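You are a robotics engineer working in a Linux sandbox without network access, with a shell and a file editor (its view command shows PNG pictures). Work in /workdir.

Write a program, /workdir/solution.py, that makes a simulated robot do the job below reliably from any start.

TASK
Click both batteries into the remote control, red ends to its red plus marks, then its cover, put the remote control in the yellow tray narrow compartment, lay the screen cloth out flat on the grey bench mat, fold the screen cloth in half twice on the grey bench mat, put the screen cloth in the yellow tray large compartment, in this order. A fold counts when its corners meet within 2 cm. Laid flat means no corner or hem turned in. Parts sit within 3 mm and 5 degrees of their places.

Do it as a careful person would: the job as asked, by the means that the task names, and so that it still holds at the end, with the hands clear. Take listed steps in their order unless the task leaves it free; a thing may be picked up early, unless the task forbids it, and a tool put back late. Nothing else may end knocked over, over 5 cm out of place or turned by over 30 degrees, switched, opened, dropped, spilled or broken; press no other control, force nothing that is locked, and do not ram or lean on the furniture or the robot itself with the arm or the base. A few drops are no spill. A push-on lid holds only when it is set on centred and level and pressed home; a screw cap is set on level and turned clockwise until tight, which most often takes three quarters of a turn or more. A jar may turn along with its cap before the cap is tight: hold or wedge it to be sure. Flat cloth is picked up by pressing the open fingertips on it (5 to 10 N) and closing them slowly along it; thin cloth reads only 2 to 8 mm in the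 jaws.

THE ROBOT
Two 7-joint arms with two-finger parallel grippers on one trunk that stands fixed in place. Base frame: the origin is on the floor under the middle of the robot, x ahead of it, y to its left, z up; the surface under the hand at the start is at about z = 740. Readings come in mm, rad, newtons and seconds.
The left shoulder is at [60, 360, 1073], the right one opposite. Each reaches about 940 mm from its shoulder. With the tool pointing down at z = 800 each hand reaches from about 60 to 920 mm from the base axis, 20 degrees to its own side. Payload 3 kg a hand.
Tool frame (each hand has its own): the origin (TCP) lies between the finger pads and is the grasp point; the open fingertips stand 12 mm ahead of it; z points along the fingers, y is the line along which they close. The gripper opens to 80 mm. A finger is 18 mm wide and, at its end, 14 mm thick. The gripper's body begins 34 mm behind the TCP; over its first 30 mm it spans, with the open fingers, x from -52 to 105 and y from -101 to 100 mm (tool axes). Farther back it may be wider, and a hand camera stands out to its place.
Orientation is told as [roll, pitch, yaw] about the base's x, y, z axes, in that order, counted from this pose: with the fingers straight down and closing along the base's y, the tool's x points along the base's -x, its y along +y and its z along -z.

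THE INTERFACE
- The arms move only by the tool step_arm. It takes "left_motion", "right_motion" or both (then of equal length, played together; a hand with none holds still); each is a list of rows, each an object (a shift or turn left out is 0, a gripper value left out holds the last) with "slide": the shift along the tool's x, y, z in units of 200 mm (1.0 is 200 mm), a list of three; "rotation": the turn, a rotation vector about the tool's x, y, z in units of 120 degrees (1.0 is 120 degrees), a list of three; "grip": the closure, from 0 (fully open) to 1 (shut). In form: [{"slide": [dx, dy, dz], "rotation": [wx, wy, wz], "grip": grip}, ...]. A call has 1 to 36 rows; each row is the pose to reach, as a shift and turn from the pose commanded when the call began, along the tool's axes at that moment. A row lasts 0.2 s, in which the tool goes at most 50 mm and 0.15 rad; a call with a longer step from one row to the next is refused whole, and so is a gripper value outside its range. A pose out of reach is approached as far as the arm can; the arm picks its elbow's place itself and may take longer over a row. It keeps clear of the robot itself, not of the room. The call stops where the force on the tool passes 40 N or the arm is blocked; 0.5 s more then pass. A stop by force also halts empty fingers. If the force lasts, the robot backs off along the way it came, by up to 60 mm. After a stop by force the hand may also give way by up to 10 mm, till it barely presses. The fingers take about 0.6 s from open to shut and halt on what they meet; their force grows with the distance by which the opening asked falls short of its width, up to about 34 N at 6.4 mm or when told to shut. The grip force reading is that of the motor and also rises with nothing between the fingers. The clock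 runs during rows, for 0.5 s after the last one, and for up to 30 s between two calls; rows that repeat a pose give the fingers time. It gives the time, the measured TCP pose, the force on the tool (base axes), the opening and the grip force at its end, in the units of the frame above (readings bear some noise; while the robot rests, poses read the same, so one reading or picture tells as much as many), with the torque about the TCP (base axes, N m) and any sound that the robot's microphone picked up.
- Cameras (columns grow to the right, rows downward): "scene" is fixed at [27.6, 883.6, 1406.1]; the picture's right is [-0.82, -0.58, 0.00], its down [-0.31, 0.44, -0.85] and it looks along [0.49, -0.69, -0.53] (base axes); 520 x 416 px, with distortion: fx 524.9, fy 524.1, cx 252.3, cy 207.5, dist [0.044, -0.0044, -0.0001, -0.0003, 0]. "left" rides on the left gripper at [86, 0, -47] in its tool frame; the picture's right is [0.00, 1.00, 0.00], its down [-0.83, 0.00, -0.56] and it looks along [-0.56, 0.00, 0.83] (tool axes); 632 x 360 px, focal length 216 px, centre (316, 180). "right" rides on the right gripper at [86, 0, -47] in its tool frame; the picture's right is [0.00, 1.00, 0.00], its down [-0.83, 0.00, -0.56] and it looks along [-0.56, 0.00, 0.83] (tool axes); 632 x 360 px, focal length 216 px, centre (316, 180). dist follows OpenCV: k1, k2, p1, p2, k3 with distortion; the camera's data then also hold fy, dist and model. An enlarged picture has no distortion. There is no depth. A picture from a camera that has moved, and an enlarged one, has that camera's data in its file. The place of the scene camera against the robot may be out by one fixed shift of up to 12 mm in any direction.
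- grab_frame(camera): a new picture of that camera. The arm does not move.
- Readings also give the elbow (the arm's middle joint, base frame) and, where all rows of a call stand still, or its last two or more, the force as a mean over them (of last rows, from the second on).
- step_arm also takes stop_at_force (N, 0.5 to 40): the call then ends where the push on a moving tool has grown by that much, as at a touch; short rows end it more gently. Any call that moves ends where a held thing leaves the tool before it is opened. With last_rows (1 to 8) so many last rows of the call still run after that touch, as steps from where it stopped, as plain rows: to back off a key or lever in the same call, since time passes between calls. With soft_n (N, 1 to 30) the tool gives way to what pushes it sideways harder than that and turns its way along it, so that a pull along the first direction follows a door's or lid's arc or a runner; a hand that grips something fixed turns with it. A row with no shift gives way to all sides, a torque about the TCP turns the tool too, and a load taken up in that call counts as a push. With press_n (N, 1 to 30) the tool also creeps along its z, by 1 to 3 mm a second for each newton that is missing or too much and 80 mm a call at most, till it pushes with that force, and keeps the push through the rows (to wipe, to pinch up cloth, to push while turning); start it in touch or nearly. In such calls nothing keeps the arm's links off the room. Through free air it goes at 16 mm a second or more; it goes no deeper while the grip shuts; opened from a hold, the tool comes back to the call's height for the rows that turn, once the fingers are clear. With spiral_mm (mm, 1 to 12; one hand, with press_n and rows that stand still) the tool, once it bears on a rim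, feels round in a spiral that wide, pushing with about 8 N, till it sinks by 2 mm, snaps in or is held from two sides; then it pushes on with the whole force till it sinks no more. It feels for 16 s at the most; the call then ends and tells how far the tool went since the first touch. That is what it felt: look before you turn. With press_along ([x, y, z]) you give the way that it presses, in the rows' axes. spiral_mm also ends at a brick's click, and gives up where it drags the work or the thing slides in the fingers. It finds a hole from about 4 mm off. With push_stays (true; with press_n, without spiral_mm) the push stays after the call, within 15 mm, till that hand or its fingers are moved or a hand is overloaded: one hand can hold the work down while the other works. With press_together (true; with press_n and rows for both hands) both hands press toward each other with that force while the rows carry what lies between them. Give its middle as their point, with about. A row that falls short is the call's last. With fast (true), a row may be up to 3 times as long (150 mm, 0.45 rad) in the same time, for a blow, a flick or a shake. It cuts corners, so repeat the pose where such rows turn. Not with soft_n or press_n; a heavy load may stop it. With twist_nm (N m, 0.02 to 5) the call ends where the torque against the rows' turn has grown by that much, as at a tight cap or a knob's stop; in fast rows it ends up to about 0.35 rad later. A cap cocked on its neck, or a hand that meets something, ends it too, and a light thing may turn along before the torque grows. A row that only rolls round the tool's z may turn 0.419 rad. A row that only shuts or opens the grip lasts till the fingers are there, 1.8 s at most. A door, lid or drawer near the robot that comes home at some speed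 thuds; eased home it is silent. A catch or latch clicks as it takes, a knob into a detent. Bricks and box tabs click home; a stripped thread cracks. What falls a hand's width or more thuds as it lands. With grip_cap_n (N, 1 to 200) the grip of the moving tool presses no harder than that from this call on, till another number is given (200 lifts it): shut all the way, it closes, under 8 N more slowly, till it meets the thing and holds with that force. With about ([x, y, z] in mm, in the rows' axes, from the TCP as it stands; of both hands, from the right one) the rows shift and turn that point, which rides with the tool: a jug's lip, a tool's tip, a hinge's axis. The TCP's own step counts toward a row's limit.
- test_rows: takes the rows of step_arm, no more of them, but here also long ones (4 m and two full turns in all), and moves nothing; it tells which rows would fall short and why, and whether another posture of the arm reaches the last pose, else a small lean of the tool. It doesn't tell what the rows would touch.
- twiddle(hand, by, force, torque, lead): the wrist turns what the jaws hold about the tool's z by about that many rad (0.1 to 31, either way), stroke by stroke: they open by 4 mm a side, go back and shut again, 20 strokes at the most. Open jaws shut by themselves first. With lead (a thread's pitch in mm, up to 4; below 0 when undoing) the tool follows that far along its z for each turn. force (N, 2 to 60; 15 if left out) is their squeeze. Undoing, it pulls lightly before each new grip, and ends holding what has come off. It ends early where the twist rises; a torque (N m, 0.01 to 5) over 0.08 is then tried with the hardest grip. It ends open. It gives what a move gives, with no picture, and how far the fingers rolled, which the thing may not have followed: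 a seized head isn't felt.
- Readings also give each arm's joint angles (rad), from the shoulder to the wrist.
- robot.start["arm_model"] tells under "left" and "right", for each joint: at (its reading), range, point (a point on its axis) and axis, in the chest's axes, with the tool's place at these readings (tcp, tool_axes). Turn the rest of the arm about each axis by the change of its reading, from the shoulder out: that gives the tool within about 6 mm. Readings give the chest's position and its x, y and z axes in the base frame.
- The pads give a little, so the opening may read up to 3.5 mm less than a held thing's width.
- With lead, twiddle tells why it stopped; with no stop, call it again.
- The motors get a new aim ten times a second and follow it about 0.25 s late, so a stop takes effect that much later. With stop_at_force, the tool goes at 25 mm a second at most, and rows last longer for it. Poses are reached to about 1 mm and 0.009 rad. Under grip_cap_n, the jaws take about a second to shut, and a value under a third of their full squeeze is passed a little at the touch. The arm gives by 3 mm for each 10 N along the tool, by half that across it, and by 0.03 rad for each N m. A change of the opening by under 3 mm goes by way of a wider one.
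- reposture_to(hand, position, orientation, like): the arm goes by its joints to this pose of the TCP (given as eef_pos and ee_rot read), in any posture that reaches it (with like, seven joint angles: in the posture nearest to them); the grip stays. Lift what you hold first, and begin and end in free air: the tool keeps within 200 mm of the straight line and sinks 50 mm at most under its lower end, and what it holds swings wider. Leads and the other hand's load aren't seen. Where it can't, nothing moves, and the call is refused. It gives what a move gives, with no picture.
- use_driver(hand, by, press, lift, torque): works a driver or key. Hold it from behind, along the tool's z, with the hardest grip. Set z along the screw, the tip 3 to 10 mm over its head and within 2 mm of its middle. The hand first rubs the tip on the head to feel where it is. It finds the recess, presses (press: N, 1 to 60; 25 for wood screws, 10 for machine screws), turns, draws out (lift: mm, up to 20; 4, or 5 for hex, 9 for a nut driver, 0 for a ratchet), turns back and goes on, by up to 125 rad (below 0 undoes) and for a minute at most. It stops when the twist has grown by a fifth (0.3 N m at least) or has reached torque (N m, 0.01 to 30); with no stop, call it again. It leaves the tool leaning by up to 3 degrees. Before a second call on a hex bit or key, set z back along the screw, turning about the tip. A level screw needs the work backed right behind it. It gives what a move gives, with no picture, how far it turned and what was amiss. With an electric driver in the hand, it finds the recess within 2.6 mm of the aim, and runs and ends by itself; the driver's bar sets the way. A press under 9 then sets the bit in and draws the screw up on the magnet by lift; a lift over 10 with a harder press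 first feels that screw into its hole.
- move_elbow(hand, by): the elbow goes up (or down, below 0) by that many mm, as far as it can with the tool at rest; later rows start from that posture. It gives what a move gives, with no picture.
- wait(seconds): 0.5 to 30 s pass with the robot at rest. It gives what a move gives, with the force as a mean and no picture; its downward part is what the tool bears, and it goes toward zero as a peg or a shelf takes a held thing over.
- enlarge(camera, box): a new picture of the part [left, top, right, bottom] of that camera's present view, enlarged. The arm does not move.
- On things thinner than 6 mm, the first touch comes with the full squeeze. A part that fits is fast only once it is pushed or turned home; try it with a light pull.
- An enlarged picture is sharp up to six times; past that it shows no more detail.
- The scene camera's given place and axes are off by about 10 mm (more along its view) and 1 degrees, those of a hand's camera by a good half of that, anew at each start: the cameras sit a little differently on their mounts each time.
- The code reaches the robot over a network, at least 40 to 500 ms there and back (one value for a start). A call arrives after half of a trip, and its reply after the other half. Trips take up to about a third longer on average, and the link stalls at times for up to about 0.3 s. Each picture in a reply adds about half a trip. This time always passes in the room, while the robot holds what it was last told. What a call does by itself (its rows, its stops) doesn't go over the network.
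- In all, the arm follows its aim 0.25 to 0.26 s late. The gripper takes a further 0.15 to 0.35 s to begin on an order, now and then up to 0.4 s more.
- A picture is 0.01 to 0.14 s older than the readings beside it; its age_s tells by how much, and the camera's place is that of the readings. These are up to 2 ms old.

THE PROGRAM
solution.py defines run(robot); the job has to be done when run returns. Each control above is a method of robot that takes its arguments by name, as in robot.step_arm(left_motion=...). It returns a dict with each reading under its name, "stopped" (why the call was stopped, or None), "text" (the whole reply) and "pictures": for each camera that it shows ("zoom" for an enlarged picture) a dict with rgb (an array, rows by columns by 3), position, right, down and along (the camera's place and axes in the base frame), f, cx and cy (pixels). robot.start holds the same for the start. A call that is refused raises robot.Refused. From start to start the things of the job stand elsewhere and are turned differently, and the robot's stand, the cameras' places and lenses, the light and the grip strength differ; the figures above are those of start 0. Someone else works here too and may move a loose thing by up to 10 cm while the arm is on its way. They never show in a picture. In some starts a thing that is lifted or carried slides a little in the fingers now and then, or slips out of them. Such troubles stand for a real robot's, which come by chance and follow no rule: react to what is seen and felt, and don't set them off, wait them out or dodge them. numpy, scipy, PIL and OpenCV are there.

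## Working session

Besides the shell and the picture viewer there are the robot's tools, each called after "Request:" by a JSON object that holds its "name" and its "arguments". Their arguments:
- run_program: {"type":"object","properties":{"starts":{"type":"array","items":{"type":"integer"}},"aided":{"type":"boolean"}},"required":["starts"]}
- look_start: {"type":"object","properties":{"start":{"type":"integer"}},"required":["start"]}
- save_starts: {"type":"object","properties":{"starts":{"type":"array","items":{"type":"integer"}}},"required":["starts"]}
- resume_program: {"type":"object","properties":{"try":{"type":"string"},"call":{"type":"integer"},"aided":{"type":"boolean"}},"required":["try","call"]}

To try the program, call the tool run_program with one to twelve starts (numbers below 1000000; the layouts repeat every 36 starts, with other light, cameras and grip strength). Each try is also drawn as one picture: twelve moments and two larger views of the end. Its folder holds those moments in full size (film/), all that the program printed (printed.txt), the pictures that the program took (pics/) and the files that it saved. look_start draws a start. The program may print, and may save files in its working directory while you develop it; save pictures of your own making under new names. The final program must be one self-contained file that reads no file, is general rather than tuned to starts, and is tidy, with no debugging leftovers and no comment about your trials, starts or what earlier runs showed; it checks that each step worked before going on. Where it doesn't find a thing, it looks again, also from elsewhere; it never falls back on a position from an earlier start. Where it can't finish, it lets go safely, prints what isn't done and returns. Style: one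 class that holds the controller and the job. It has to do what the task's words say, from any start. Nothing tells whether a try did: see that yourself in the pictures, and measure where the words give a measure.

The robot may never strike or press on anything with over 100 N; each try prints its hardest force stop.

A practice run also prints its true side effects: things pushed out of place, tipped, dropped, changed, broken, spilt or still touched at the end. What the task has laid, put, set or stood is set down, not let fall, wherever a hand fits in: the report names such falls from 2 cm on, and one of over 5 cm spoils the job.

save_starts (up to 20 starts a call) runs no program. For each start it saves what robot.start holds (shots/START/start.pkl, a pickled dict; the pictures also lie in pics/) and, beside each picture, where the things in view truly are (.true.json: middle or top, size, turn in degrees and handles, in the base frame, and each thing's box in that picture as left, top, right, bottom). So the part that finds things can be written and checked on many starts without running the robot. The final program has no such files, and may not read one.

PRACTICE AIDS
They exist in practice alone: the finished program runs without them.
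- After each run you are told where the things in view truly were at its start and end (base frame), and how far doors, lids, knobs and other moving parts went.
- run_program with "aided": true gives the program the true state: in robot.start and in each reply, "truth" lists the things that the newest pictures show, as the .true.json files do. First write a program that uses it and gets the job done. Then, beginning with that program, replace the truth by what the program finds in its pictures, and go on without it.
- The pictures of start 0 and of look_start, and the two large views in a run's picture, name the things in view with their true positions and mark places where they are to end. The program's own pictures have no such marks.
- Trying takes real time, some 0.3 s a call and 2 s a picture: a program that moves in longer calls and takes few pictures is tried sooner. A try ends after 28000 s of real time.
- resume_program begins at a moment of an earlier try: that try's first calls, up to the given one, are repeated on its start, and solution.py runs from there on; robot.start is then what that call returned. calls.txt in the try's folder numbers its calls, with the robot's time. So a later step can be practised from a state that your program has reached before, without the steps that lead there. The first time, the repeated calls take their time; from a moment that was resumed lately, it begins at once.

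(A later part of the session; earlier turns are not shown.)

```bash
cd /workdir; for s in 16 52 88 124; do echo $s; grep '^F' runs/041_start$s/log.txt; done
```

```text
16
F5 dz -0.7 Fz 4.3 5.6 Mx -0.07 -0.03 roll [0.004, 0.0] | t 7.4 Fz 4.6 4.5 open 2.9 2.6 grip 6.9 8.7 [] | far 19 -17 near 19 -21
F10 dz -1.6 Fz 9.7 11.7 Mx -0.03 -0.03 roll [0.0, 0.0] | t 7.9 Fz 9.7 10.8 open 3.4 3.5 grip 5.7 4.2 [] | far 21 1 near 8 0
F5 dz -2.5 Fz 5.9 5.9 Mx 0.04 0.06 roll [-0.002, -0.002] | t 8.6 Fz 2.9 6.1 open 2.6 2.9 grip 3.9 8.5 [] | far 17 -1 near 1 0
F10 dz -0.9 Fz 10.1 10.5 Mx 0.05 -0.08 roll [-0.002, 0.0] | t 7.6 Fz 11.3 9.5 open 4.3 5.2 grip 2.1 2.2 [] | far 19 0 near -1 0
F5 dz -1.4 Fz 7.0 5.1 Mx -0.01 0.03 roll [0.0, -0.002] | t 8.0 Fz 5.1 4.3 open 2.9 3.2 grip 2.6 2.5 [] | far 18 1 near 0 0
F10 dz -0.1 Fz 9.8 7.9 Mx -0.05 0.02 roll [0.0, 0.0] | t 8.0 Fz 9.2 10.0 open 3.0 3.4 grip 5.7 4.0 [] | far 20 0 near 0 0
F5 dz -1.7 Fz 7.5 4.9 Mx 0.00 0.04 roll [0.0, -0.004] | t 8.5 Fz 6.2 3.8 open 2.7 3.3 grip 6.3 3.0 [] | far 18 -1 near 1 3
F10 dz -1.1 Fz 11.1 12.1 Mx -0.01 0.05 roll [0.0, -0.002] | t 8.4 Fz 10.1 10.4 open 3.0 3.0 grip 4.7 4.7 [] | far 18 0 near 0 0
F5 dz -1.2 Fz 4.3 6.1 Mx -0.06 0.08 roll [0.002, -0.003] | t 8.2 Fz 6.1 5.0 open 2.9 3.0 grip 4.2 4.3 [] | far 19 2 near -1 1
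F10 dz 0.1 Fz 9.0 8.7 Mx -0.10 0.01 roll [0.0, 0.0] | t 7.8 Fz 9.9 11.0 open 2.7 3.6 grip 4.5 4.5 [] | far 21 -1 near 1 1
52
F5 dz -1.0 Fz 6.7 5.0 Mx -0.06 -0.01 roll [0.0, -0.002] | t 7.8 Fz 3.3 4.1 open 2.7 2.7 grip 10.5 9.2 [] | far 19 -17 near 19 -22
F10 dz -2.4 Fz 9.8 8.6 Mx -0.15 -0.11 roll [0.0, 0.002] | t 7.3 Fz 9.7 8.5 open 2.9 2.9 grip 7.2 7.9 [] | far 19 0 near 3 -6
F5 dz -1.0 Fz 5.8 4.3 Mx -0.10 0.05 roll [0.0, -0.002] | t 8.0 Fz 5.3 4.5 open 2.5 2.8 grip 6.0 7.8 [] | far 18 0 near -1 0
F10 dz -1.7 Fz 8.9 9.3 Mx -0.07 0.00 roll [0.002, -0.002] | t 7.6 Fz 8.0 8.8 open 2.3 2.6 grip 11.4 12.9 [] | far 20 -3 near 5 2
F5 dz -1.4 Fz 4.5 5.0 Mx 0.02 0.01 roll [-0.002, 0.0] | t 7.8 Fz 3.4 4.8 open 2.6 2.8 grip 5.0 12.3 [] | far 19 3 near 0 0
F10 dz -0.8 Fz 10.1 9.2 Mx -0.04 -0.09 roll [0.0, 0.001] | t 7.9 Fz 8.8 8.7 open 2.4 3.0 grip 10.8 10.1 [] | far 20 0 near 2 1
F5 dz -2.0 Fz 3.7 5.1 Mx 0.04 -0.03 roll [-0.002, 0.0] | t 7.6 Fz 4.1 3.4 open 2.4 2.8 grip 27.9 9.6 [] | far 19 1 near 1 1
F10 dz -1.7 Fz 10.3 8.6 Mx -0.14 0.09 roll [0.002, -0.002] | t 7.9 Fz 8.5 7.7 open 2.7 3.1 grip 8.2 6.8 [] | far 20 -3 near 0 0
F5 dz -1.7 Fz 7.3 4.8 Mx -0.07 0.04 roll [0.0, 0.0] | t 8.0 Fz 5.1 4.9 open 2.7 3.0 grip 7.6 3.4 [] | far 19 0 near 0 3
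F10 dz -1.8 Fz 9.1 10.1 Mx 0.01 0.05 roll [0.0, -0.002] | t 7.4 Fz 10.2 8.6 open 2.7 3.3 grip 9.4 5.5 [] | far 17 0 near 2 0
88
F5 dz -0.9 Fz 5.8 4.9 Mx -0.03 0.04 roll [-0.004, -0.004] | t 5.9 Fz 5.2 2.8 open 4.0 2.2 grip 5.8 19.9 [] | far 24 -16 near 17 -21
F10 dz -1.2 Fz 9.5 10.2 Mx -0.18 0.03 roll [0.003, -0.002] | t 5.9 Fz 9.1 10.6 open 13.3 5.1 grip 20.3 4.3 [] | far 14 -14 near 4 0
F5 dz -0.4 Fz 6.3 4.4 Mx -0.10 0.05 roll [-0.004, -0.001] | t 5.9 Fz 5.1 4.8 open 12.3 3.0 grip 18.5 9.3 [] | far 14 0 near -1 1
F10 dz -1.6 Fz 9.7 8.5 Mx -0.16 0.04 roll [-0.005, -0.001] | t 5.9 Fz 8.9 7.7 open 13.0 3.5 grip 20.0 3.3 [] | far 13 -1 near 2 0
F5 dz -1.4 Fz 4.0 6.1 Mx -0.11 0.04 roll [0.001, -0.003] | t 5.9 Fz 5.3 4.1 open 11.5 3.1 grip 19.6 7.0 [] | far 15 3 near -1 1
F10 dz -1.7 Fz 9.8 10.5 Mx -0.26 -0.08 roll [-0.002, 0.0] | t 5.9 Fz 9.5 9.5 open 11.2 3.4 grip 19.5 4.5 [] | far 14 0 near 2 0
F5 dz 0.2 Fz 5.6 5.4 Mx -0.15 0.00 roll [-0.002, 0.0] | t 5.9 Fz 5.4 4.3 open 2.6 2.9 grip 19.9 4.3 [] | far 21 -3 near -1 0
F10 dz -0.9 Fz 9.6 9.1 Mx -0.18 -0.01 roll [-0.002, -0.002] | t 5.9 Fz 9.0 9.2 open 9.6 3.0 grip 19.7 2.9 [] | far 15 -5 near 1 0
F5 dz -1.2 Fz 3.8 4.9 Mx -0.10 0.07 roll [0.0, -0.002] | t 5.9 Fz 4.1 6.5 open 11.0 2.7 grip 20.0 8.4 [] | far 15 4 near 0 -1
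F10 dz -0.5 Fz 9.9 8.8 Mx -0.26 -0.08 roll [-0.002, 0.0] | t 5.9 Fz 9.1 8.2 open 6.7 3.4 grip 12.3 3.0 [] | far 14 -1 near 1 1
124
F5 dz -0.4 Fz 5.1 4.4 Mx -0.10 0.06 roll [0.002, -0.005] | t 3.7 Fz 4.6 3.4 open 2.4 2.2 grip 33.8 33.7 [] | far 25 -14 near 20 -21
F10 dz -1.4 Fz 10.9 9.3 Mx -0.19 0.05 roll [-0.002, -0.001] | t 3.9 Fz 9.9 10.4 open 3.5 2.4 grip 31.0 33.9 [] | far 28 -18 near 4 0
F5 dz -0.3 Fz 4.6 4.6 Mx -0.13 0.01 roll [-0.002, 0.0] | t 3.5 Fz 3.1 5.1 open 10.7 2.3 grip 25.0 34.1 [] | far -2 3 near -1 0
F10 dz -1.1 Fz 9.3 7.7 Mx -0.10 0.03 roll [-0.009, 0.0] | t 3.9 Fz 9.7 10.2 open 3.1 2.4 grip 31.0 34.4 [] | far -1 -5 near 1 0
F5 dz -2.0 Fz 5.2 5.0 Mx -0.14 -0.02 roll [-0.003, 0.0] | t 4.0 Fz 3.5 5.6 open 3.4 2.3 grip 33.9 34.2 [] | far -3 1 near 0 0
F10 dz -0.9 Fz 9.8 9.1 Mx -0.22 0.05 roll [-0.002, -0.002] | t 3.7 Fz 9.3 10.6 open 2.6 2.3 grip 33.8 34.0 [] | far -1 3 near 0 -2
F5 dz -1.2 Fz 6.8 5.6 Mx -0.21 -0.03 roll [-0.002, 0.0] | t 3.7 Fz 6.4 5.0 open 2.2 2.2 grip 30.6 33.8 [] | far 0 -2 near -1 -1
F10 dz -0.5 Fz 9.6 10.0 Mx -0.26 -0.05 roll [-0.005, 0.0] | t 3.9 Fz 9.0 8.9 open 2.0 2.7 grip 34.1 34.4 [] | far 0 -3 near 0 1
F5 dz -1.2 Fz 6.7 5.9 Mx -0.17 -0.02 roll [-0.006, 0.0] | t 3.7 Fz 4.6 6.1 open 2.5 2.3 grip 30.9 30.4 [] | far 0 0 near 0 0
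F10 dz -2.3 Fz 9.8 10.4 Mx -0.30 0.02 roll [-0.002, -0.002] | t 4.0 Fz 10.8 8.4 open 2.4 2.2 grip 34.2 33.9 [] | far 3 -14 near 0 2
```

```bash
cd /workdir; wc -l src/* dev/*; cat src/a_head.py
```

```text
   174 src/a_head.py
   197 src/b_motion.py
   174 src/c_see.py
   241 src/d_remote.py
   132 src/e_cloth.py
    27 dev/ba0.py
    36 dev/ba1.py
    22 dev/ba2.py
    61 dev/base.py
    10 dev/build.sh
    43 dev/cl.py
    27 dev/cx.py
    31 dev/e1.py
    13 dev/e10.py
    17 dev/e11.py
    17 dev/e12.py
    18 dev/e13.py
    16 dev/e14.py
    19 dev/e15.py
    17 dev/e16.py
    27 dev/e2.py
    12 dev/e3.py
    24 dev/e4.py
    22 dev/e5.py
    17 dev/e6.py
    13 dev/e7.py
    16 dev/e8.py
    19 dev/e9.py
     6 dev/k1.py
    17 dev/kk.py
    31 dev/lay.py
    18 dev/ld.py
    78 dev/mot.py
    12 dev/o1.py
     6 dev/o2.py
    25 dev/o3.py
    24 dev/o4.py
    12 dev/o5.py
    16 dev/o6.py
     9 dev/o7.py
    10 dev/o8.py
     7 dev/o9.py
    22 dev/p1.py
    18 dev/plan.py
    14 dev/rec.py
    21 dev/s1.py
    21 dev/s2.py
    20 dev/sheet.py
    13 dev/t1.py
    26 dev/t2.py
    10 dev/t3.py
    13 dev/t4.py
    26 dev/t5.py
     6 dev/t6.py
    15 dev/tile.py
  1938 total
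"""Fits batteries and cover to a remote control, folds a screen cloth, and puts both in the tray.

Lengths are in mm and angles in rad. A pose is [x, y, z, roll, pitch, yaw] in the base frame.
"""
from types import SimpleNamespace

import cv2
import numpy as np
from scipy.ndimage import map_coordinates
from scipy.optimize import least_squares
from scipy.spatial.transform import Rotation

HANDS = ("left", "right")
SHOULDER = {"left": np.array([60.0, 360.0, 1073.0]), "right": np.array([60.0, -360.0, 1073.0])}
YAW_MIDDLE = {"left": -0.785, "right": 0.785}  # middle of the wrist's range, from the arm's heading
YAW_SPAN = 2.86
TOOL_DOWN = np.diag([-1.0, 1.0, -1.0])
CAMERA_PLACE = np.array([85.6, 0.0, -47.0])
CAMERA_AXES = np.array([[0.0, 1.0, 0.0], [-0.8277, 0.0, -0.5612], [-0.5612, 0.0, 0.8277]]).T
CAMERA_SIZE = np.array([632, 360])
CAMERA_FOCAL = 215.9
NADIR = 0.596  # the pitch at which a hand's camera looks straight down
TIP = 12.0  # from the grasp point to the fingertips
GIVE = 0.3  # mm for each newton along the tool
TABLE = 740.0
CLEAR = 830.0  # a height of the grasp point from which the fingers clear everything on the mat
PARK = {"left": [430.0, 430.0, 1000.0, 0, 0, 0], "right": [430.0, -430.0, 1000.0, 0, 0, 0]}
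REACH = (300.0, 785.0)  # from the shoulder, with the fingers down

COLOURS = {"red": (-20, 12, 0.35), "orange": (13, 33, 0.45), "yellow": (36, 56, 0.45), "blue": (218, 255, 0.3)}
MAT_SIZE = np.array([448.0, 899.0])
BOARD_SIZE = np.array([210.0, 156.0])
BOARD_TOP = TABLE + 8
REMOTE_SIZE = np.array([175.0, 46.0, 27.0])
LABEL_SIZE = np.array([50.0, 22.0])
LABEL_PLACE = np.array([39.5, 0.0])
PLUS_PLACES = np.array([[-6.2, 10.1], [-6.2, -7.7]])
BAY = np.array([-51.0, 0.2])
SLOTS = BAY + np.array([[0.2, 8.8], [0.2, -8.8]])
SEATED = 16.0  # height of a seated battery's axis over the remote's underside
COVER_SIZE = np.array([63.4, 44.4, 18.0])
BATTERY_SIZE = np.array([49.5, 13.3])
BATTERY_RADIUS = 7.0
TRAY_SIZE = np.array([310.0, 215.0])
TRAY_RIM = TABLE + 25
TRAY_FLOOR = TABLE + 4
NARROW, DIVIDER, LARGE = 109.0, 65.0, -44.0  # along the tray, from its middle
CLOTH_SIDE = 320.0
CLOTH_TOUCH = TABLE + TIP + 2  # height of the grasp point with the fingertips on the cloth
CORNERS = np.array([[1, 1], [1, -1], [-1, 1], [-1, -1]])  # far left, far right, near left, near right


def heading(angle):
    return np.array([np.cos(angle), np.sin(angle)])


def angle_of(vector):
    return float(np.arctan2(vector[1], vector[0]))


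def wrap(angle, about=0.0, period=2 * np.pi):
    return (angle - about + period / 2) % period - period / 2 + about


def turn(points, angle):
    return np.asarray(points, float) @ np.array([heading(angle), heading(angle + np.pi / 2)])


def pose(xy, z, yaw=0.0, pitch=0.0, roll=0.0):
    return np.array([xy[0], xy[1], z, roll, pitch, yaw], float)


def axes_of(tool):
    return Rotation.from_euler("xyz", tool[3:]).as_matrix() @ TOOL_DOWN


def raised(tool, by):
    return tool + [0, 0, by, 0, 0, 0]


def grid(half_x, half_y, step):
    return np.dstack(np.meshgrid(np.arange(-half_x, half_x + step / 2, step), np.arange(-half_y, half_y + step / 2, step)))


def tones_of(rgb):
    """Hue in degrees, saturation, brightness and redness, with the picture's greys made neutral."""
    some = rgb[::4, ::4].reshape(-1, 3) + 1.0
    greys = some[(some.min(1) > 0.7 * some.max(1)) & (some.max(1) > 80) & (some.max(1) < 240)]
    white = np.median(greys / greys.mean(1, keepdims=True), 0) if len(greys) > 200 else 1.0
    balanced = np.float32(rgb / (128 * white))
    hue, saturation, brightness = cv2.split(cv2.cvtColor(balanced, cv2.COLOR_RGB2HSV))
    return SimpleNamespace(hue=wrap(hue, 150, 360), saturation=saturation, brightness=brightness,
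                           redness=np.maximum(balanced[..., 0] - balanced[..., 1:].max(-1) - 0.05, 0))


def coloured(view, colour):
    low, high, least = COLOURS[colour]
    tones = view.tones
    return (tones.hue > low) & (tones.hue < high) & (tones.saturation > least) & (tones.brightness > 0.15)


def rim_of(size, step):
    """Points round a rectangle, and the outward way at each."""
    points, normals = [], []
    for quarter in range(4):
        out, along = np.roll(size, quarter) / 2
        spread = np.linspace(-0.96 * along, 0.96 * along, int(2 * along / step) + 1)
        points += list(turn(np.c_[np.full_like(spread, out), spread], quarter * np.pi / 2))
        normals += [heading(quarter * np.pi / 2)] * len(spread)
    return np.array(points), np.array(normals)


def box(centre, yaw, z, size=None):
    return SimpleNamespace(centre=np.array(centre, float)[..., :2], yaw=yaw, z=z, size=size)


def gap_to(thing, points):
    """How far the points lie outside the thing's rectangle; below zero inside it."""
    over = np.abs(turn(points - thing.centre, -thing.yaw)) - thing.size / 2
    return np.linalg.norm(np.maximum(over, 0), axis=-1) + np.minimum(over.max(-1), 0)


def corners_of(thing):
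    return thing.centre + turn(CORNERS * thing.size / 2, thing.yaw)


def gap_between(thing, other):
    """How far two rectangles are apart at the least; the first may have many centres."""
    gaps = []
    for angle in (thing.yaw, thing.yaw + np.pi / 2, other.yaw, other.yaw + np.pi / 2):
        spans = [np.abs(heading(angle - each.yaw)) @ each.size / 2 for each in (thing, other)]
        gaps.append(np.abs((thing.centre - other.centre) @ heading(angle)) - sum(spans))
    return np.max(gaps, 0)


def margin_within(thing, other):
    """How far a rectangle, which may have many centres, lies inside another."""
    span = np.abs(turn(CORNERS * thing.size / 2, thing.yaw - other.yaw)).max(0)
    return (other.size / 2 - span - np.abs(turn(thing.centre - other.centre, -other.yaw))).min(-1)


def tips_of(patch, yaw):
    """The outline's outermost points along the diagonals of a square with that yaw."""
    return patch.outline[(turn(CORNERS, yaw) @ patch.outline.T).argmax(1)].astype(float)


def edge_of(patch, start, angle):
    """Where the line from `start` at that angle leaves the outline."""
    along, across = turn(patch.outline - start, -angle).T
    near = np.abs(across) < 9
    return start + heading(angle) * np.median(along[near & (along > along[near].max() - 8)])


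def box_round(outline):
    """The rectangle whose sides fit the outline best; its yaw is that of its length."""
    centre, size, degrees = cv2.minAreaRect(np.float32(outline))
    half = np.array(sorted(size, reverse=True)) / 2
    yaw = np.radians(degrees) + np.pi / 2 * (size[0] < size[1])
    for limit in (0.25, 0.12, 0.06):
        local = turn(outline - centre, -yaw)
        side = (np.abs(local) - half).argmax(1)
        out, along = np.take_along_axis(local, np.c_[side, 1 - side], 1).T
        near = (np.abs(np.abs(out) - half[side]) < 0.5 + limit * half[1]) & (np.abs(along) < 0.9 * half[1 - side])
        terms = np.c_[side == 0, side == 1, np.sign(out) * (side == 0), np.sign(out) * (side == 1), along * (2 * side - 1)]
        gaps = out - np.sign(out) * half[side]
        change = np.linalg.solve(terms[near].T @ terms[near] + 1e-3 * np.eye(5), terms[near].T @ gaps[near])
        centre, half, yaw = centre + turn(change[:2], yaw), half + change[2:4], yaw + change[4]
    return SimpleNamespace(centre=centre, size=2 * half, yaw=yaw, outline=outline, area=cv2.contourArea(np.float32(outline)))


class Unfinished(Exception):
    """A step of the job could not be done."""
```

```bash
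cd /workdir; cat src/b_motion.py; cat src/e_cloth.py
```

```text
class Job:
    """The controller and the job."""

    def __init__(self, robot):
        self.robot = robot
        self.reading = robot.start
        self.aim = {}
        for hand in HANDS:
            self.aim[hand] = np.r_[self.reading[hand + "_eef_pos"], self.reading[hand + "_ee_rot"]]
            self.aim[hand][5] = self.wrist_yaw(hand, self.aim[hand], self.aim[hand][5])
        self.lens = {hand: np.zeros(6) for hand in HANDS}
        self.heard = ""
        self.mat = self.tray = self.board = self.remote = self.battery = self.cover = self.cloth = None

    # ---- moving ----

    @staticmethod
    def arm_heading(hand, xy):
        return angle_of(np.asarray(xy[:2]) - SHOULDER[hand][:2])

    def wrist_yaw(self, hand, xy, yaw, period=2 * np.pi):
        """The yaw, give or take whole periods, that is nearest the middle of the wrist's range."""
        return wrap(yaw, self.arm_heading(hand, xy) + YAW_MIDDLE[hand], period)

    def measured(self, hand):
        tool = np.r_[self.reading[hand + "_eef_pos"], self.reading[hand + "_ee_rot"]]
        tool[5] = wrap(tool[5], self.aim[hand][5])
        return tool

    def opening(self, hand):
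        return self.reading[hand + "_opening"]

    def play(self, paths, openings=None, **options):
        """Runs each hand through its poses, a row each. Tells whether the last row was reached."""
        count = len(next(iter(paths.values())))
        done = 0
        while done < count:
            end = min(count, done + 36)
            while end > done + 1 and any(np.abs(path[end - 1] - self.aim[hand])[3:].sum() > 2.0
                                         for hand, path in paths.items()):
                end -= 1
            motions = {}
            for hand, path in paths.items():
                axes = axes_of(self.aim[hand])
                rows = motions[hand + "_motion"] = []
                for index in range(done, end):
                    spin = Rotation.from_matrix(axes.T @ axes_of(path[index])).as_rotvec()
                    rows.append({"slide": list(axes.T @ (path[index] - self.aim[hand])[:3] / 200),
                                 "rotation": list(spin / np.radians(120))})
                    if openings is not None:
                        rows[-1]["grip"] = 1 - float(np.broadcast_to(openings, count)[index]) / 80
            self.reading = self.robot.step_arm(**motions, **options)
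            self.heard += self.reading["text"].partition("heard:")[2].partition("\n")[0]
            strayed = self.reading["stopped"] or "out of reach" in self.reading["text"] or "press_n" in options
            for hand, path in paths.items():
                self.aim[hand] = np.array(path[end - 1])
                if strayed:
                    self.aim[hand] = self.measured(hand)
                if "press_n" in options and not self.reading["stopped"]:
                    self.aim[hand][2] -= GIVE * self.reading[hand + "_wrist_force"][2]
            gaps = np.array([self.aim[hand] - path[end - 1] for hand, path in paths.items()])
            if "press_n" in options:
                gaps[:, 2] = 0
            if self.reading["stopped"] or (np.abs(gaps) > [4, 4, 4, 0.06, 0.06, 0.06]).any():
                return False
            done = end
        return True

    def move(self, targets, step=45.0, opening=None, **options):
        """Moves the hands in straight lines through their one or more target poses."""
        targets = {hand: np.atleast_2d(way) for hand, way in targets.items()}
        paths = {hand: [self.aim[hand]] for hand in targets}
        for index in range(len(next(iter(targets.values())))):
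            legs = [way[index] - paths[hand][-1] for hand, way in targets.items()]
            rows = max(max(np.linalg.norm(leg[:3]) / step, np.abs(leg[3:]).sum() / 0.145, 1) for leg in legs)
            for hand, way in targets.items():
                paths[hand] += list(np.linspace(paths[hand][-1], way[index], int(np.ceil(rows)) + 1)[1:])
        return self.play({hand: path[1:] for hand, path in paths.items()}, opening, **options)

    def jaws(self, hands, openings, **options):
        """Takes the jaws through these openings with the hands at rest."""
        openings = np.atleast_1d(openings)
        return self.play({hand: [self.aim[hand]] * len(openings) for hand in hands}, openings, **options)

    def travel(self, targets, opening=None, height=CLEAR):
        """Takes the hands up, across and down to their targets, and an idle hand out of the way."""
        idle = {hand: np.array(PARK[hand]) for hand in HANDS if hand not in targets}
        idle = {hand: park for hand, park in idle.items() if np.abs(park - self.aim[hand]).max() > 5}
        for group, width in ((idle, None), (targets, opening)):
            if not group:
                continue
            lifts = {hand: max(0, height - self.aim[hand][2]) for hand in group}
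            if max(lifts.values()) > 1:
                self.move({hand: raised(self.aim[hand], lift) for hand, lift in lifts.items()})
            reached = self.move({hand: [raised(tool, max(0, height - tool[2])), tool] for hand, tool in group.items()},
                                opening=width)
        return reached

    def reach_margin(self, hand, places):
        spans = np.linalg.norm(np.atleast_2d(places)[:, :2] - SHOULDER[hand][:2], axis=1)
        return min(spans.min() - REACH[0], REACH[1] - spans.max())

    def hand_for(self, place):
        """The hand to look at a place: the right one, unless the place is on the left or out of its reach."""
        return "right" if place[1] < 30 and self.reach_margin("right", place) > -60 else "left"

    def wrist_margin(self, hand, xy, yaw):
        return YAW_SPAN - abs(wrap(yaw - self.arm_heading(hand, xy) - YAW_MIDDLE[hand]))

    # ---- seeing ----

    @staticmethod
    def viewpoint(target, distance, yaw, pitch=NADIR):
        """The tool pose that puts the target in the middle of the hand's picture."""
        tool = pose(target, target[2], yaw, pitch)
        tool[:3] -= axes_of(tool) @ (CAMERA_AXES[:, 2] * distance + CAMERA_PLACE)
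        return tool

    def camera(self, view, lens=None):
        """Place and axes of the camera that took the view."""
        lens = self.lens[view.hand] if lens is None else lens
        axes = axes_of(view.tool)
        mount = CAMERA_AXES @ Rotation.from_rotvec(lens[3:] / 200).as_matrix()
        return view.tool[:3] + axes @ (CAMERA_PLACE + lens[:3]), axes @ mount

    def project(self, view, points, lens=None):
        place, axes = self.camera(view, lens)
        seen = (np.asarray(points, float) - place) @ axes
        return seen[..., :2] / np.maximum(seen[..., 2:], 1) * view.focal + view.centre

    def picture(self, hand, target=None, reach=None):
        """A view of all that the hand's camera sees, or an enlarged one of `reach` mm around the target."""
        view = SimpleNamespace(hand=hand, tool=self.measured(hand), focal=CAMERA_FOCAL, centre=CAMERA_SIZE / 2)
        if target is None:
            shot = self.robot.grab_frame(camera=hand)["pictures"][hand]
        else:
            place, axes = self.camera(view)
            half = np.clip(reach * view.focal / ((target - place) @ axes[:, 2]), 30, 178) * CAMERA_SIZE / CAMERA_SIZE[1]
            middle = np.clip(self.project(view, target), half, CAMERA_SIZE - half)
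            box = [int(edge) for edge in (*(middle - half), *(middle + half))]
            shot = self.robot.enlarge(camera=hand, box=box)["pictures"]["zoom"]
        axes = np.array([shot["right"], shot["down"], shot["along"]]).T @ CAMERA_AXES.T
        view.tool = np.r_[shot["position"] - axes @ CAMERA_PLACE, Rotation.from_matrix(axes @ TOOL_DOWN).as_euler("xyz")]
        view.rgb = np.asarray(shot["rgb"], np.uint8)
        view.focal, view.centre = shot["f"], np.array([shot["cx"], shot["cy"]]) - 0.5
        view.tones = tones_of(view.rgb)
        return view

    def rays(self, view, pixels, lens=None):
        place, axes = self.camera(view, lens)
        flat = (np.asarray(pixels, float) - view.centre) / view.focal
        ways = flat @ axes[:, :2].T + axes[:, 2]
        return place, ways / np.linalg.norm(ways, axis=-1, keepdims=True)

    def locate(self, view, pixels, z):
        """Where the pixels lie on the level plane at height z."""
        place, ways = self.rays(view, pixels)
        return (place + ways * (z - place[2]) / ways[..., 2:])[..., :2]

    def triangulate(self, views, pixels, seen, lens):
        """The points seen at pixels[view, point], and each view's misses, in mm at 200 mm from the camera."""
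        places, ways = map(np.array, zip(*(self.rays(view, row, lens) for view, row in zip(views, pixels))))
        across = (np.eye(3) - ways[..., :, None] * ways[..., None, :]) * seen[..., None, None]
        points = np.linalg.solve(across.sum(0) + 1e-9 * np.eye(3),
                                 np.einsum("vpij,vj->pi", across, places)[..., None])[..., 0]
        misses = [(self.project(view, points, lens) - row) * 200 / view.focal for view, row in zip(views, pixels)]
        return points, misses * seen[..., None]

    def fit_lens(self, views):
        """The camera's errors of mounting, from details matched between the views."""
        sift = cv2.SIFT_create(contrastThreshold=0.008, enable_precise_upscale=True)
        found = [sift.detectAndCompute(cv2.cvtColor(view.rgb, cv2.COLOR_RGB2GRAY), None) for view in views]
        if min(len(spots) for spots, _ in found) < 10:
            return None
        pixels = np.zeros((len(views), len(found[0][0]), 2))
        seen = np.zeros(pixels.shape[:2], bool)
        for index, (spots, looks) in enumerate(found):
            for best, second in cv2.BFMatcher().knnMatch(found[0][1], looks, k=2):
                if best.distance < 0.75 * second.distance:
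                    pixels[index, best.queryIdx] = spots[best.trainIdx].pt
                    seen[index, best.queryIdx] = True
        lens = np.zeros(6)
        for limit in (9.0, 3.0, 1.0, 0.4):
            used = seen.copy()
            for index in range(1, len(views)):
                pair = [0, index]
                points, misses = self.triangulate([views[0], views[index]], pixels[pair], seen[pair], lens)
                used[index] &= (np.linalg.norm(misses[0], axis=-1) < limit) & (np.abs(points[:, 2] - 765) < 60)
            used &= np.linalg.norm(self.triangulate(views, pixels, used, lens)[1], axis=-1).max(0) < 1.5 * limit
            if used[1:].sum(1).min() < 6:
                return None
            tracks = used.sum(0) > 1
            lens = least_squares(
                lambda guess: np.r_[self.triangulate(views, pixels[:, tracks], used[:, tracks], guess)[1].ravel(),
                                    0.03 * guess], lens, loss="soft_l1", f_scale=limit / 4).x
        self.debug = used.sum(1), self.triangulate(views, pixels[:, tracks], used[:, tracks], lens)[1][used[:, tracks]].std().round(3)
        return lens

    # ---- the cloth ----

    def see_cloth(self, width):
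        reach = width / 2 + 35
        return self.seek("cloth", self.find_cloth, distance=1.75 * reach, reach=reach)

    def cloth_site(self, board):
        """Where the flat cloth has the most room, and how much."""
        places = (self.mat.centre + grid(70, 300, 5)).reshape(-1, 2)
        square = wrap(self.tray.yaw, 0, np.pi / 2)
        best = []
        for yaw in np.radians(np.arange(-24, 25, 2)):
            site = box(places, yaw, TABLE, np.full(2, CLOTH_SIDE))
            corners = places[:, None] + turn(CORNERS * (CLOTH_SIDE / 2 - 15), yaw)
            spans = np.linalg.norm(corners - [SHOULDER[hand][:2] for hand in HANDS * 2], axis=-1)
            room = np.min([gap_between(site, self.tray), gap_between(site, board), margin_within(site, self.mat) + 10,
                           spans.min(1) - REACH[0] + 15, REACH[1] + 15 - spans.max(1)], 0)
            scores = np.minimum(room, 25) - 0.03 * np.linalg.norm(places - self.cloth.centre, axis=1) - 5 * abs(yaw - square)
            best.append((scores.max(), room[scores.argmax()], box(places[scores.argmax()], yaw, TABLE, site.size)))
        return max(best, key=lambda option: option[0])[1:]

    def side_by_side(self, places, z, yaw):
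        """Poses for the left and the right hand, with their cameras turned outward."""
        return {hand: pose(place, z, yaw + side * np.pi / 2) for hand, place, side in zip(HANDS, places, (-1, 1))}

    def drag(self, tools, ends):
        """Presses the shut fingertips on the cloth and draws them along to their ends."""
        self.travel({hand: raised(tool, 30) for hand, tool in tools.items()}, opening=0)
        self.move({hand: raised(tool, 3) for hand, tool in tools.items()}, step=12, stop_at_force=6)
        self.jaws(list(tools), [0] * 3, press_n=4)
        self.move({hand: np.r_[ends[hand], self.aim[hand][2:]] for hand in tools}, step=15, press_n=4)
        self.move({hand: raised(self.aim[hand], 50) for hand in tools})

    def lay_flat(self, site):
        goals = corners_of(site)
        for _ in range(8):
            cloth = self.see_cloth(CLOTH_SIDE)
            tips = tips_of(cloth, site.yaw)
            tips = tips_of(cloth, angle_of(tips[:2].sum(0) - tips[2:].sum(0)))
            misses = np.linalg.norm(tips - goals, axis=1)
            print('  flat', round(cloth.area / CLOTH_SIDE ** 2, 3), cloth.size.round(1), misses.round(), self.robot.truth['screen cloth'][0]['lies_open'])
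            if cloth.area > V['flat'] * CLOTH_SIDE ** 2 and min(gap_between(cloth, thing) for thing in (self.tray, self.board)) > 0:
                return cloth
            outward = ((goals - tips) @ heading(site.yaw) * CORNERS[:, 0]).reshape(2, 2).sum(1)
            edge = slice(0, 2) if outward[0] > outward[1] else slice(2, 4)
            inward = (tips.mean(0) - tips) / np.linalg.norm(tips.mean(0) - tips, axis=1, keepdims=True)
            ends = site.centre + turn(CORNERS * (CLOTH_SIDE / 2 - V['slack']), site.yaw)
            self.drag(self.side_by_side((tips + 28 * inward)[edge], CLOTH_TOUCH, site.yaw), dict(zip(HANDS, ends[edge])))
        raise Unfinished("the cloth does not lie flat")

    def pinch(self, paths, openings, force):
        """Presses the open fingertips on the cloth and shuts them along it. Tells whether every hand got some."""
        hands = list(paths)
        self.travel({hand: raised(paths[hand][0], 35) for hand in hands}, opening=openings[0])
        self.move({hand: raised(paths[hand][0], 3) for hand in hands}, step=12)
        self.jaws(hands, [openings[0]] * 3, press_n=force)
        self.play({hand: [raised(tool, self.aim[hand][2] - path[0][2]) for tool in path[1:] + path[-1:] * 3]
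                   for hand, path in paths.items()}, np.r_[openings[1:], 0, 0, 0], press_n=force)
        print('!  pinch', *[f"{self.opening(hand)}/{self.reading[hand + '_grip_force']:.0f}" for hand in hands], *extra(self.reading))
        if min(self.reading[hand + "_grip_force"] for hand in hands) < 15:
            self.jaws(hands, [max(map(self.opening, hands)) + 7], press_n=force)
            self.jaws(hands, [0] * 5, press_n=force)
            print('!  again', *[f"{self.opening(hand)}/{self.reading[hand + '_grip_force']:.0f}" for hand in hands], *extra(self.reading))
        return all(self.opening(hand) > 1.2 for hand in hands)

    def fold(self, tools, opening, force, goal, way, k):
        """Lifts the cloth by two points of its fold line and lays it down along `way`, the line ending at the goal."""
        openings = np.linspace(opening, 0, int(opening / 9) + 2)
        held = self.pinch({hand: [tool] * len(openings) for hand, tool in tools.items()}, openings, force)
        middle = np.mean([tool[:2] for tool in tools.values()], 0)

        def pair(place, twist, z):
            return {hand: pose(place + turn((tool[:2] - middle) * V['stretch' + k], twist), z, tool[5] + twist) for hand, tool in tools.items()}

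        if held:
            self.move(pair(middle, 0, 840), step=30)
            for back, z, step in V['lay' + k]:
                self.move(pair(goal.centre - back * way, goal.yaw, z), step=step)
            print('  laid', [self.opening(hand) for hand in tools], extra(self.reading))
        self.jaws(list(tools), [40, 40])
        self.move({hand: raised(self.aim[hand], 80) for hand in tools})

    def first_fold(self, cloth):
        yaw = wrap(cloth.yaw, 0, np.pi / 2)
        tips = tips_of(cloth, yaw)
        far, near = tips[:2].mean(0), tips[2:].mean(0)
        yaw, middle = angle_of(far - near), (far + near) / 2
        middle = middle + V['bias1'] * heading(yaw + np.pi / 2)
        tools = {hand: pose(middle + side * (CLOTH_SIDE / 2 - V['inset']) * heading(yaw), CLOTH_TOUCH, yaw)
                 for hand, side in zip(HANDS, (1, -1))}
        way = heading(yaw + np.pi / 2)
        self.fold(tools, V['W1'], 6, box(middle + 75 * way, 0, TABLE), way, '1')

    def second_fold(self, cloth):
        tips = tips_of(cloth, wrap(cloth.yaw, 0, np.pi))
        yaw, middle = angle_of(tips[1] - tips[3]), (tips[1] + tips[3]) / 2
        middle = middle + V['bias2'] * heading(yaw)
        across = heading(yaw + np.pi / 2)
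        spine, hem = (edge_of(cloth, middle + 80 * across, yaw + side * np.pi / 2) for side in (1, -1))
        print('  strip', cloth.size.round(1), 'middle width', np.linalg.norm(spine - hem).round(1), 'hem bow', ((middle - hem) @ across).round(1))
        tools = self.side_by_side([spine - V['spine'] * across, hem + V['hem'] * across], CLOTH_TOUCH, yaw)
        centre = (spine + hem) / 2
        self.fold(tools, V['W2'], 5, box(centre + 75 * heading(yaw), 0, TABLE), heading(yaw), '2')

    def stow_cloth(self, cloth):
        hand, yaw = "left", wrap(cloth.yaw, 0, np.pi / 2)
        across = heading(yaw + np.pi / 2)
        spine = edge_of(cloth, cloth.centre + V['along'] * heading(yaw), yaw + np.pi / 2)
        openings = np.r_[np.linspace(V['W3'], 14, 6), 0]
        path = []
        for width in np.maximum(openings, 8):
            tool = pose(spine + (V['out'] - V['W3']) * across, TABLE, yaw, 0, -V['h3'] / (max(width, 30) + 14))
            axes = axes_of(tool)
            path.append(tool - np.r_[(axes @ [0, -width / 2, TIP])[:2], (axes @ [0, width / 2 + 14, TIP])[2], 0, 0, 0])
        if self.pinch({hand: path}, openings, 8):
            goal = self.in_tray(LARGE)
            goal.yaw = wrap(self.tray.yaw, 0, np.pi / 2)
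            way = heading(goal.yaw + np.pi / 2)
            rest = V['rest']
            up = pose(path[-1][:2] + 30 * across, V['lift'], yaw)
            self.move({hand: up}, step=15)
            if V['lift'] > 900:
                self.move({hand: [pose(goal.centre - 85 * way, V['lift'], goal.yaw), pose(goal.centre - 85 * way, 880, goal.yaw)]}, step=25)
                self.move({hand: pose(goal.centre - 40 * way, 845, goal.yaw)}, step=15)
            else:
                self.move({hand: [pose(goal.centre - 100 * way, V['lift'], goal.yaw), pose(goal.centre - 30 * way, V['lift'], goal.yaw)]}, step=18)
                self.move({hand: pose(goal.centre + (rest - 26) * way, 810, goal.yaw)}, step=15)
            self.move({hand: pose(goal.centre + rest * way, 763, goal.yaw)}, step=15)
            print('  carried', self.opening(hand), extra(self.reading))
            self.play({hand: [self.aim[hand] + np.r_[way * (width - 8) / 2, 0, 0, 0, 0] for width in (20, 32, 44, 44)]}, [20, 32, 44, 44])
        self.let_go(hand, 44)
```

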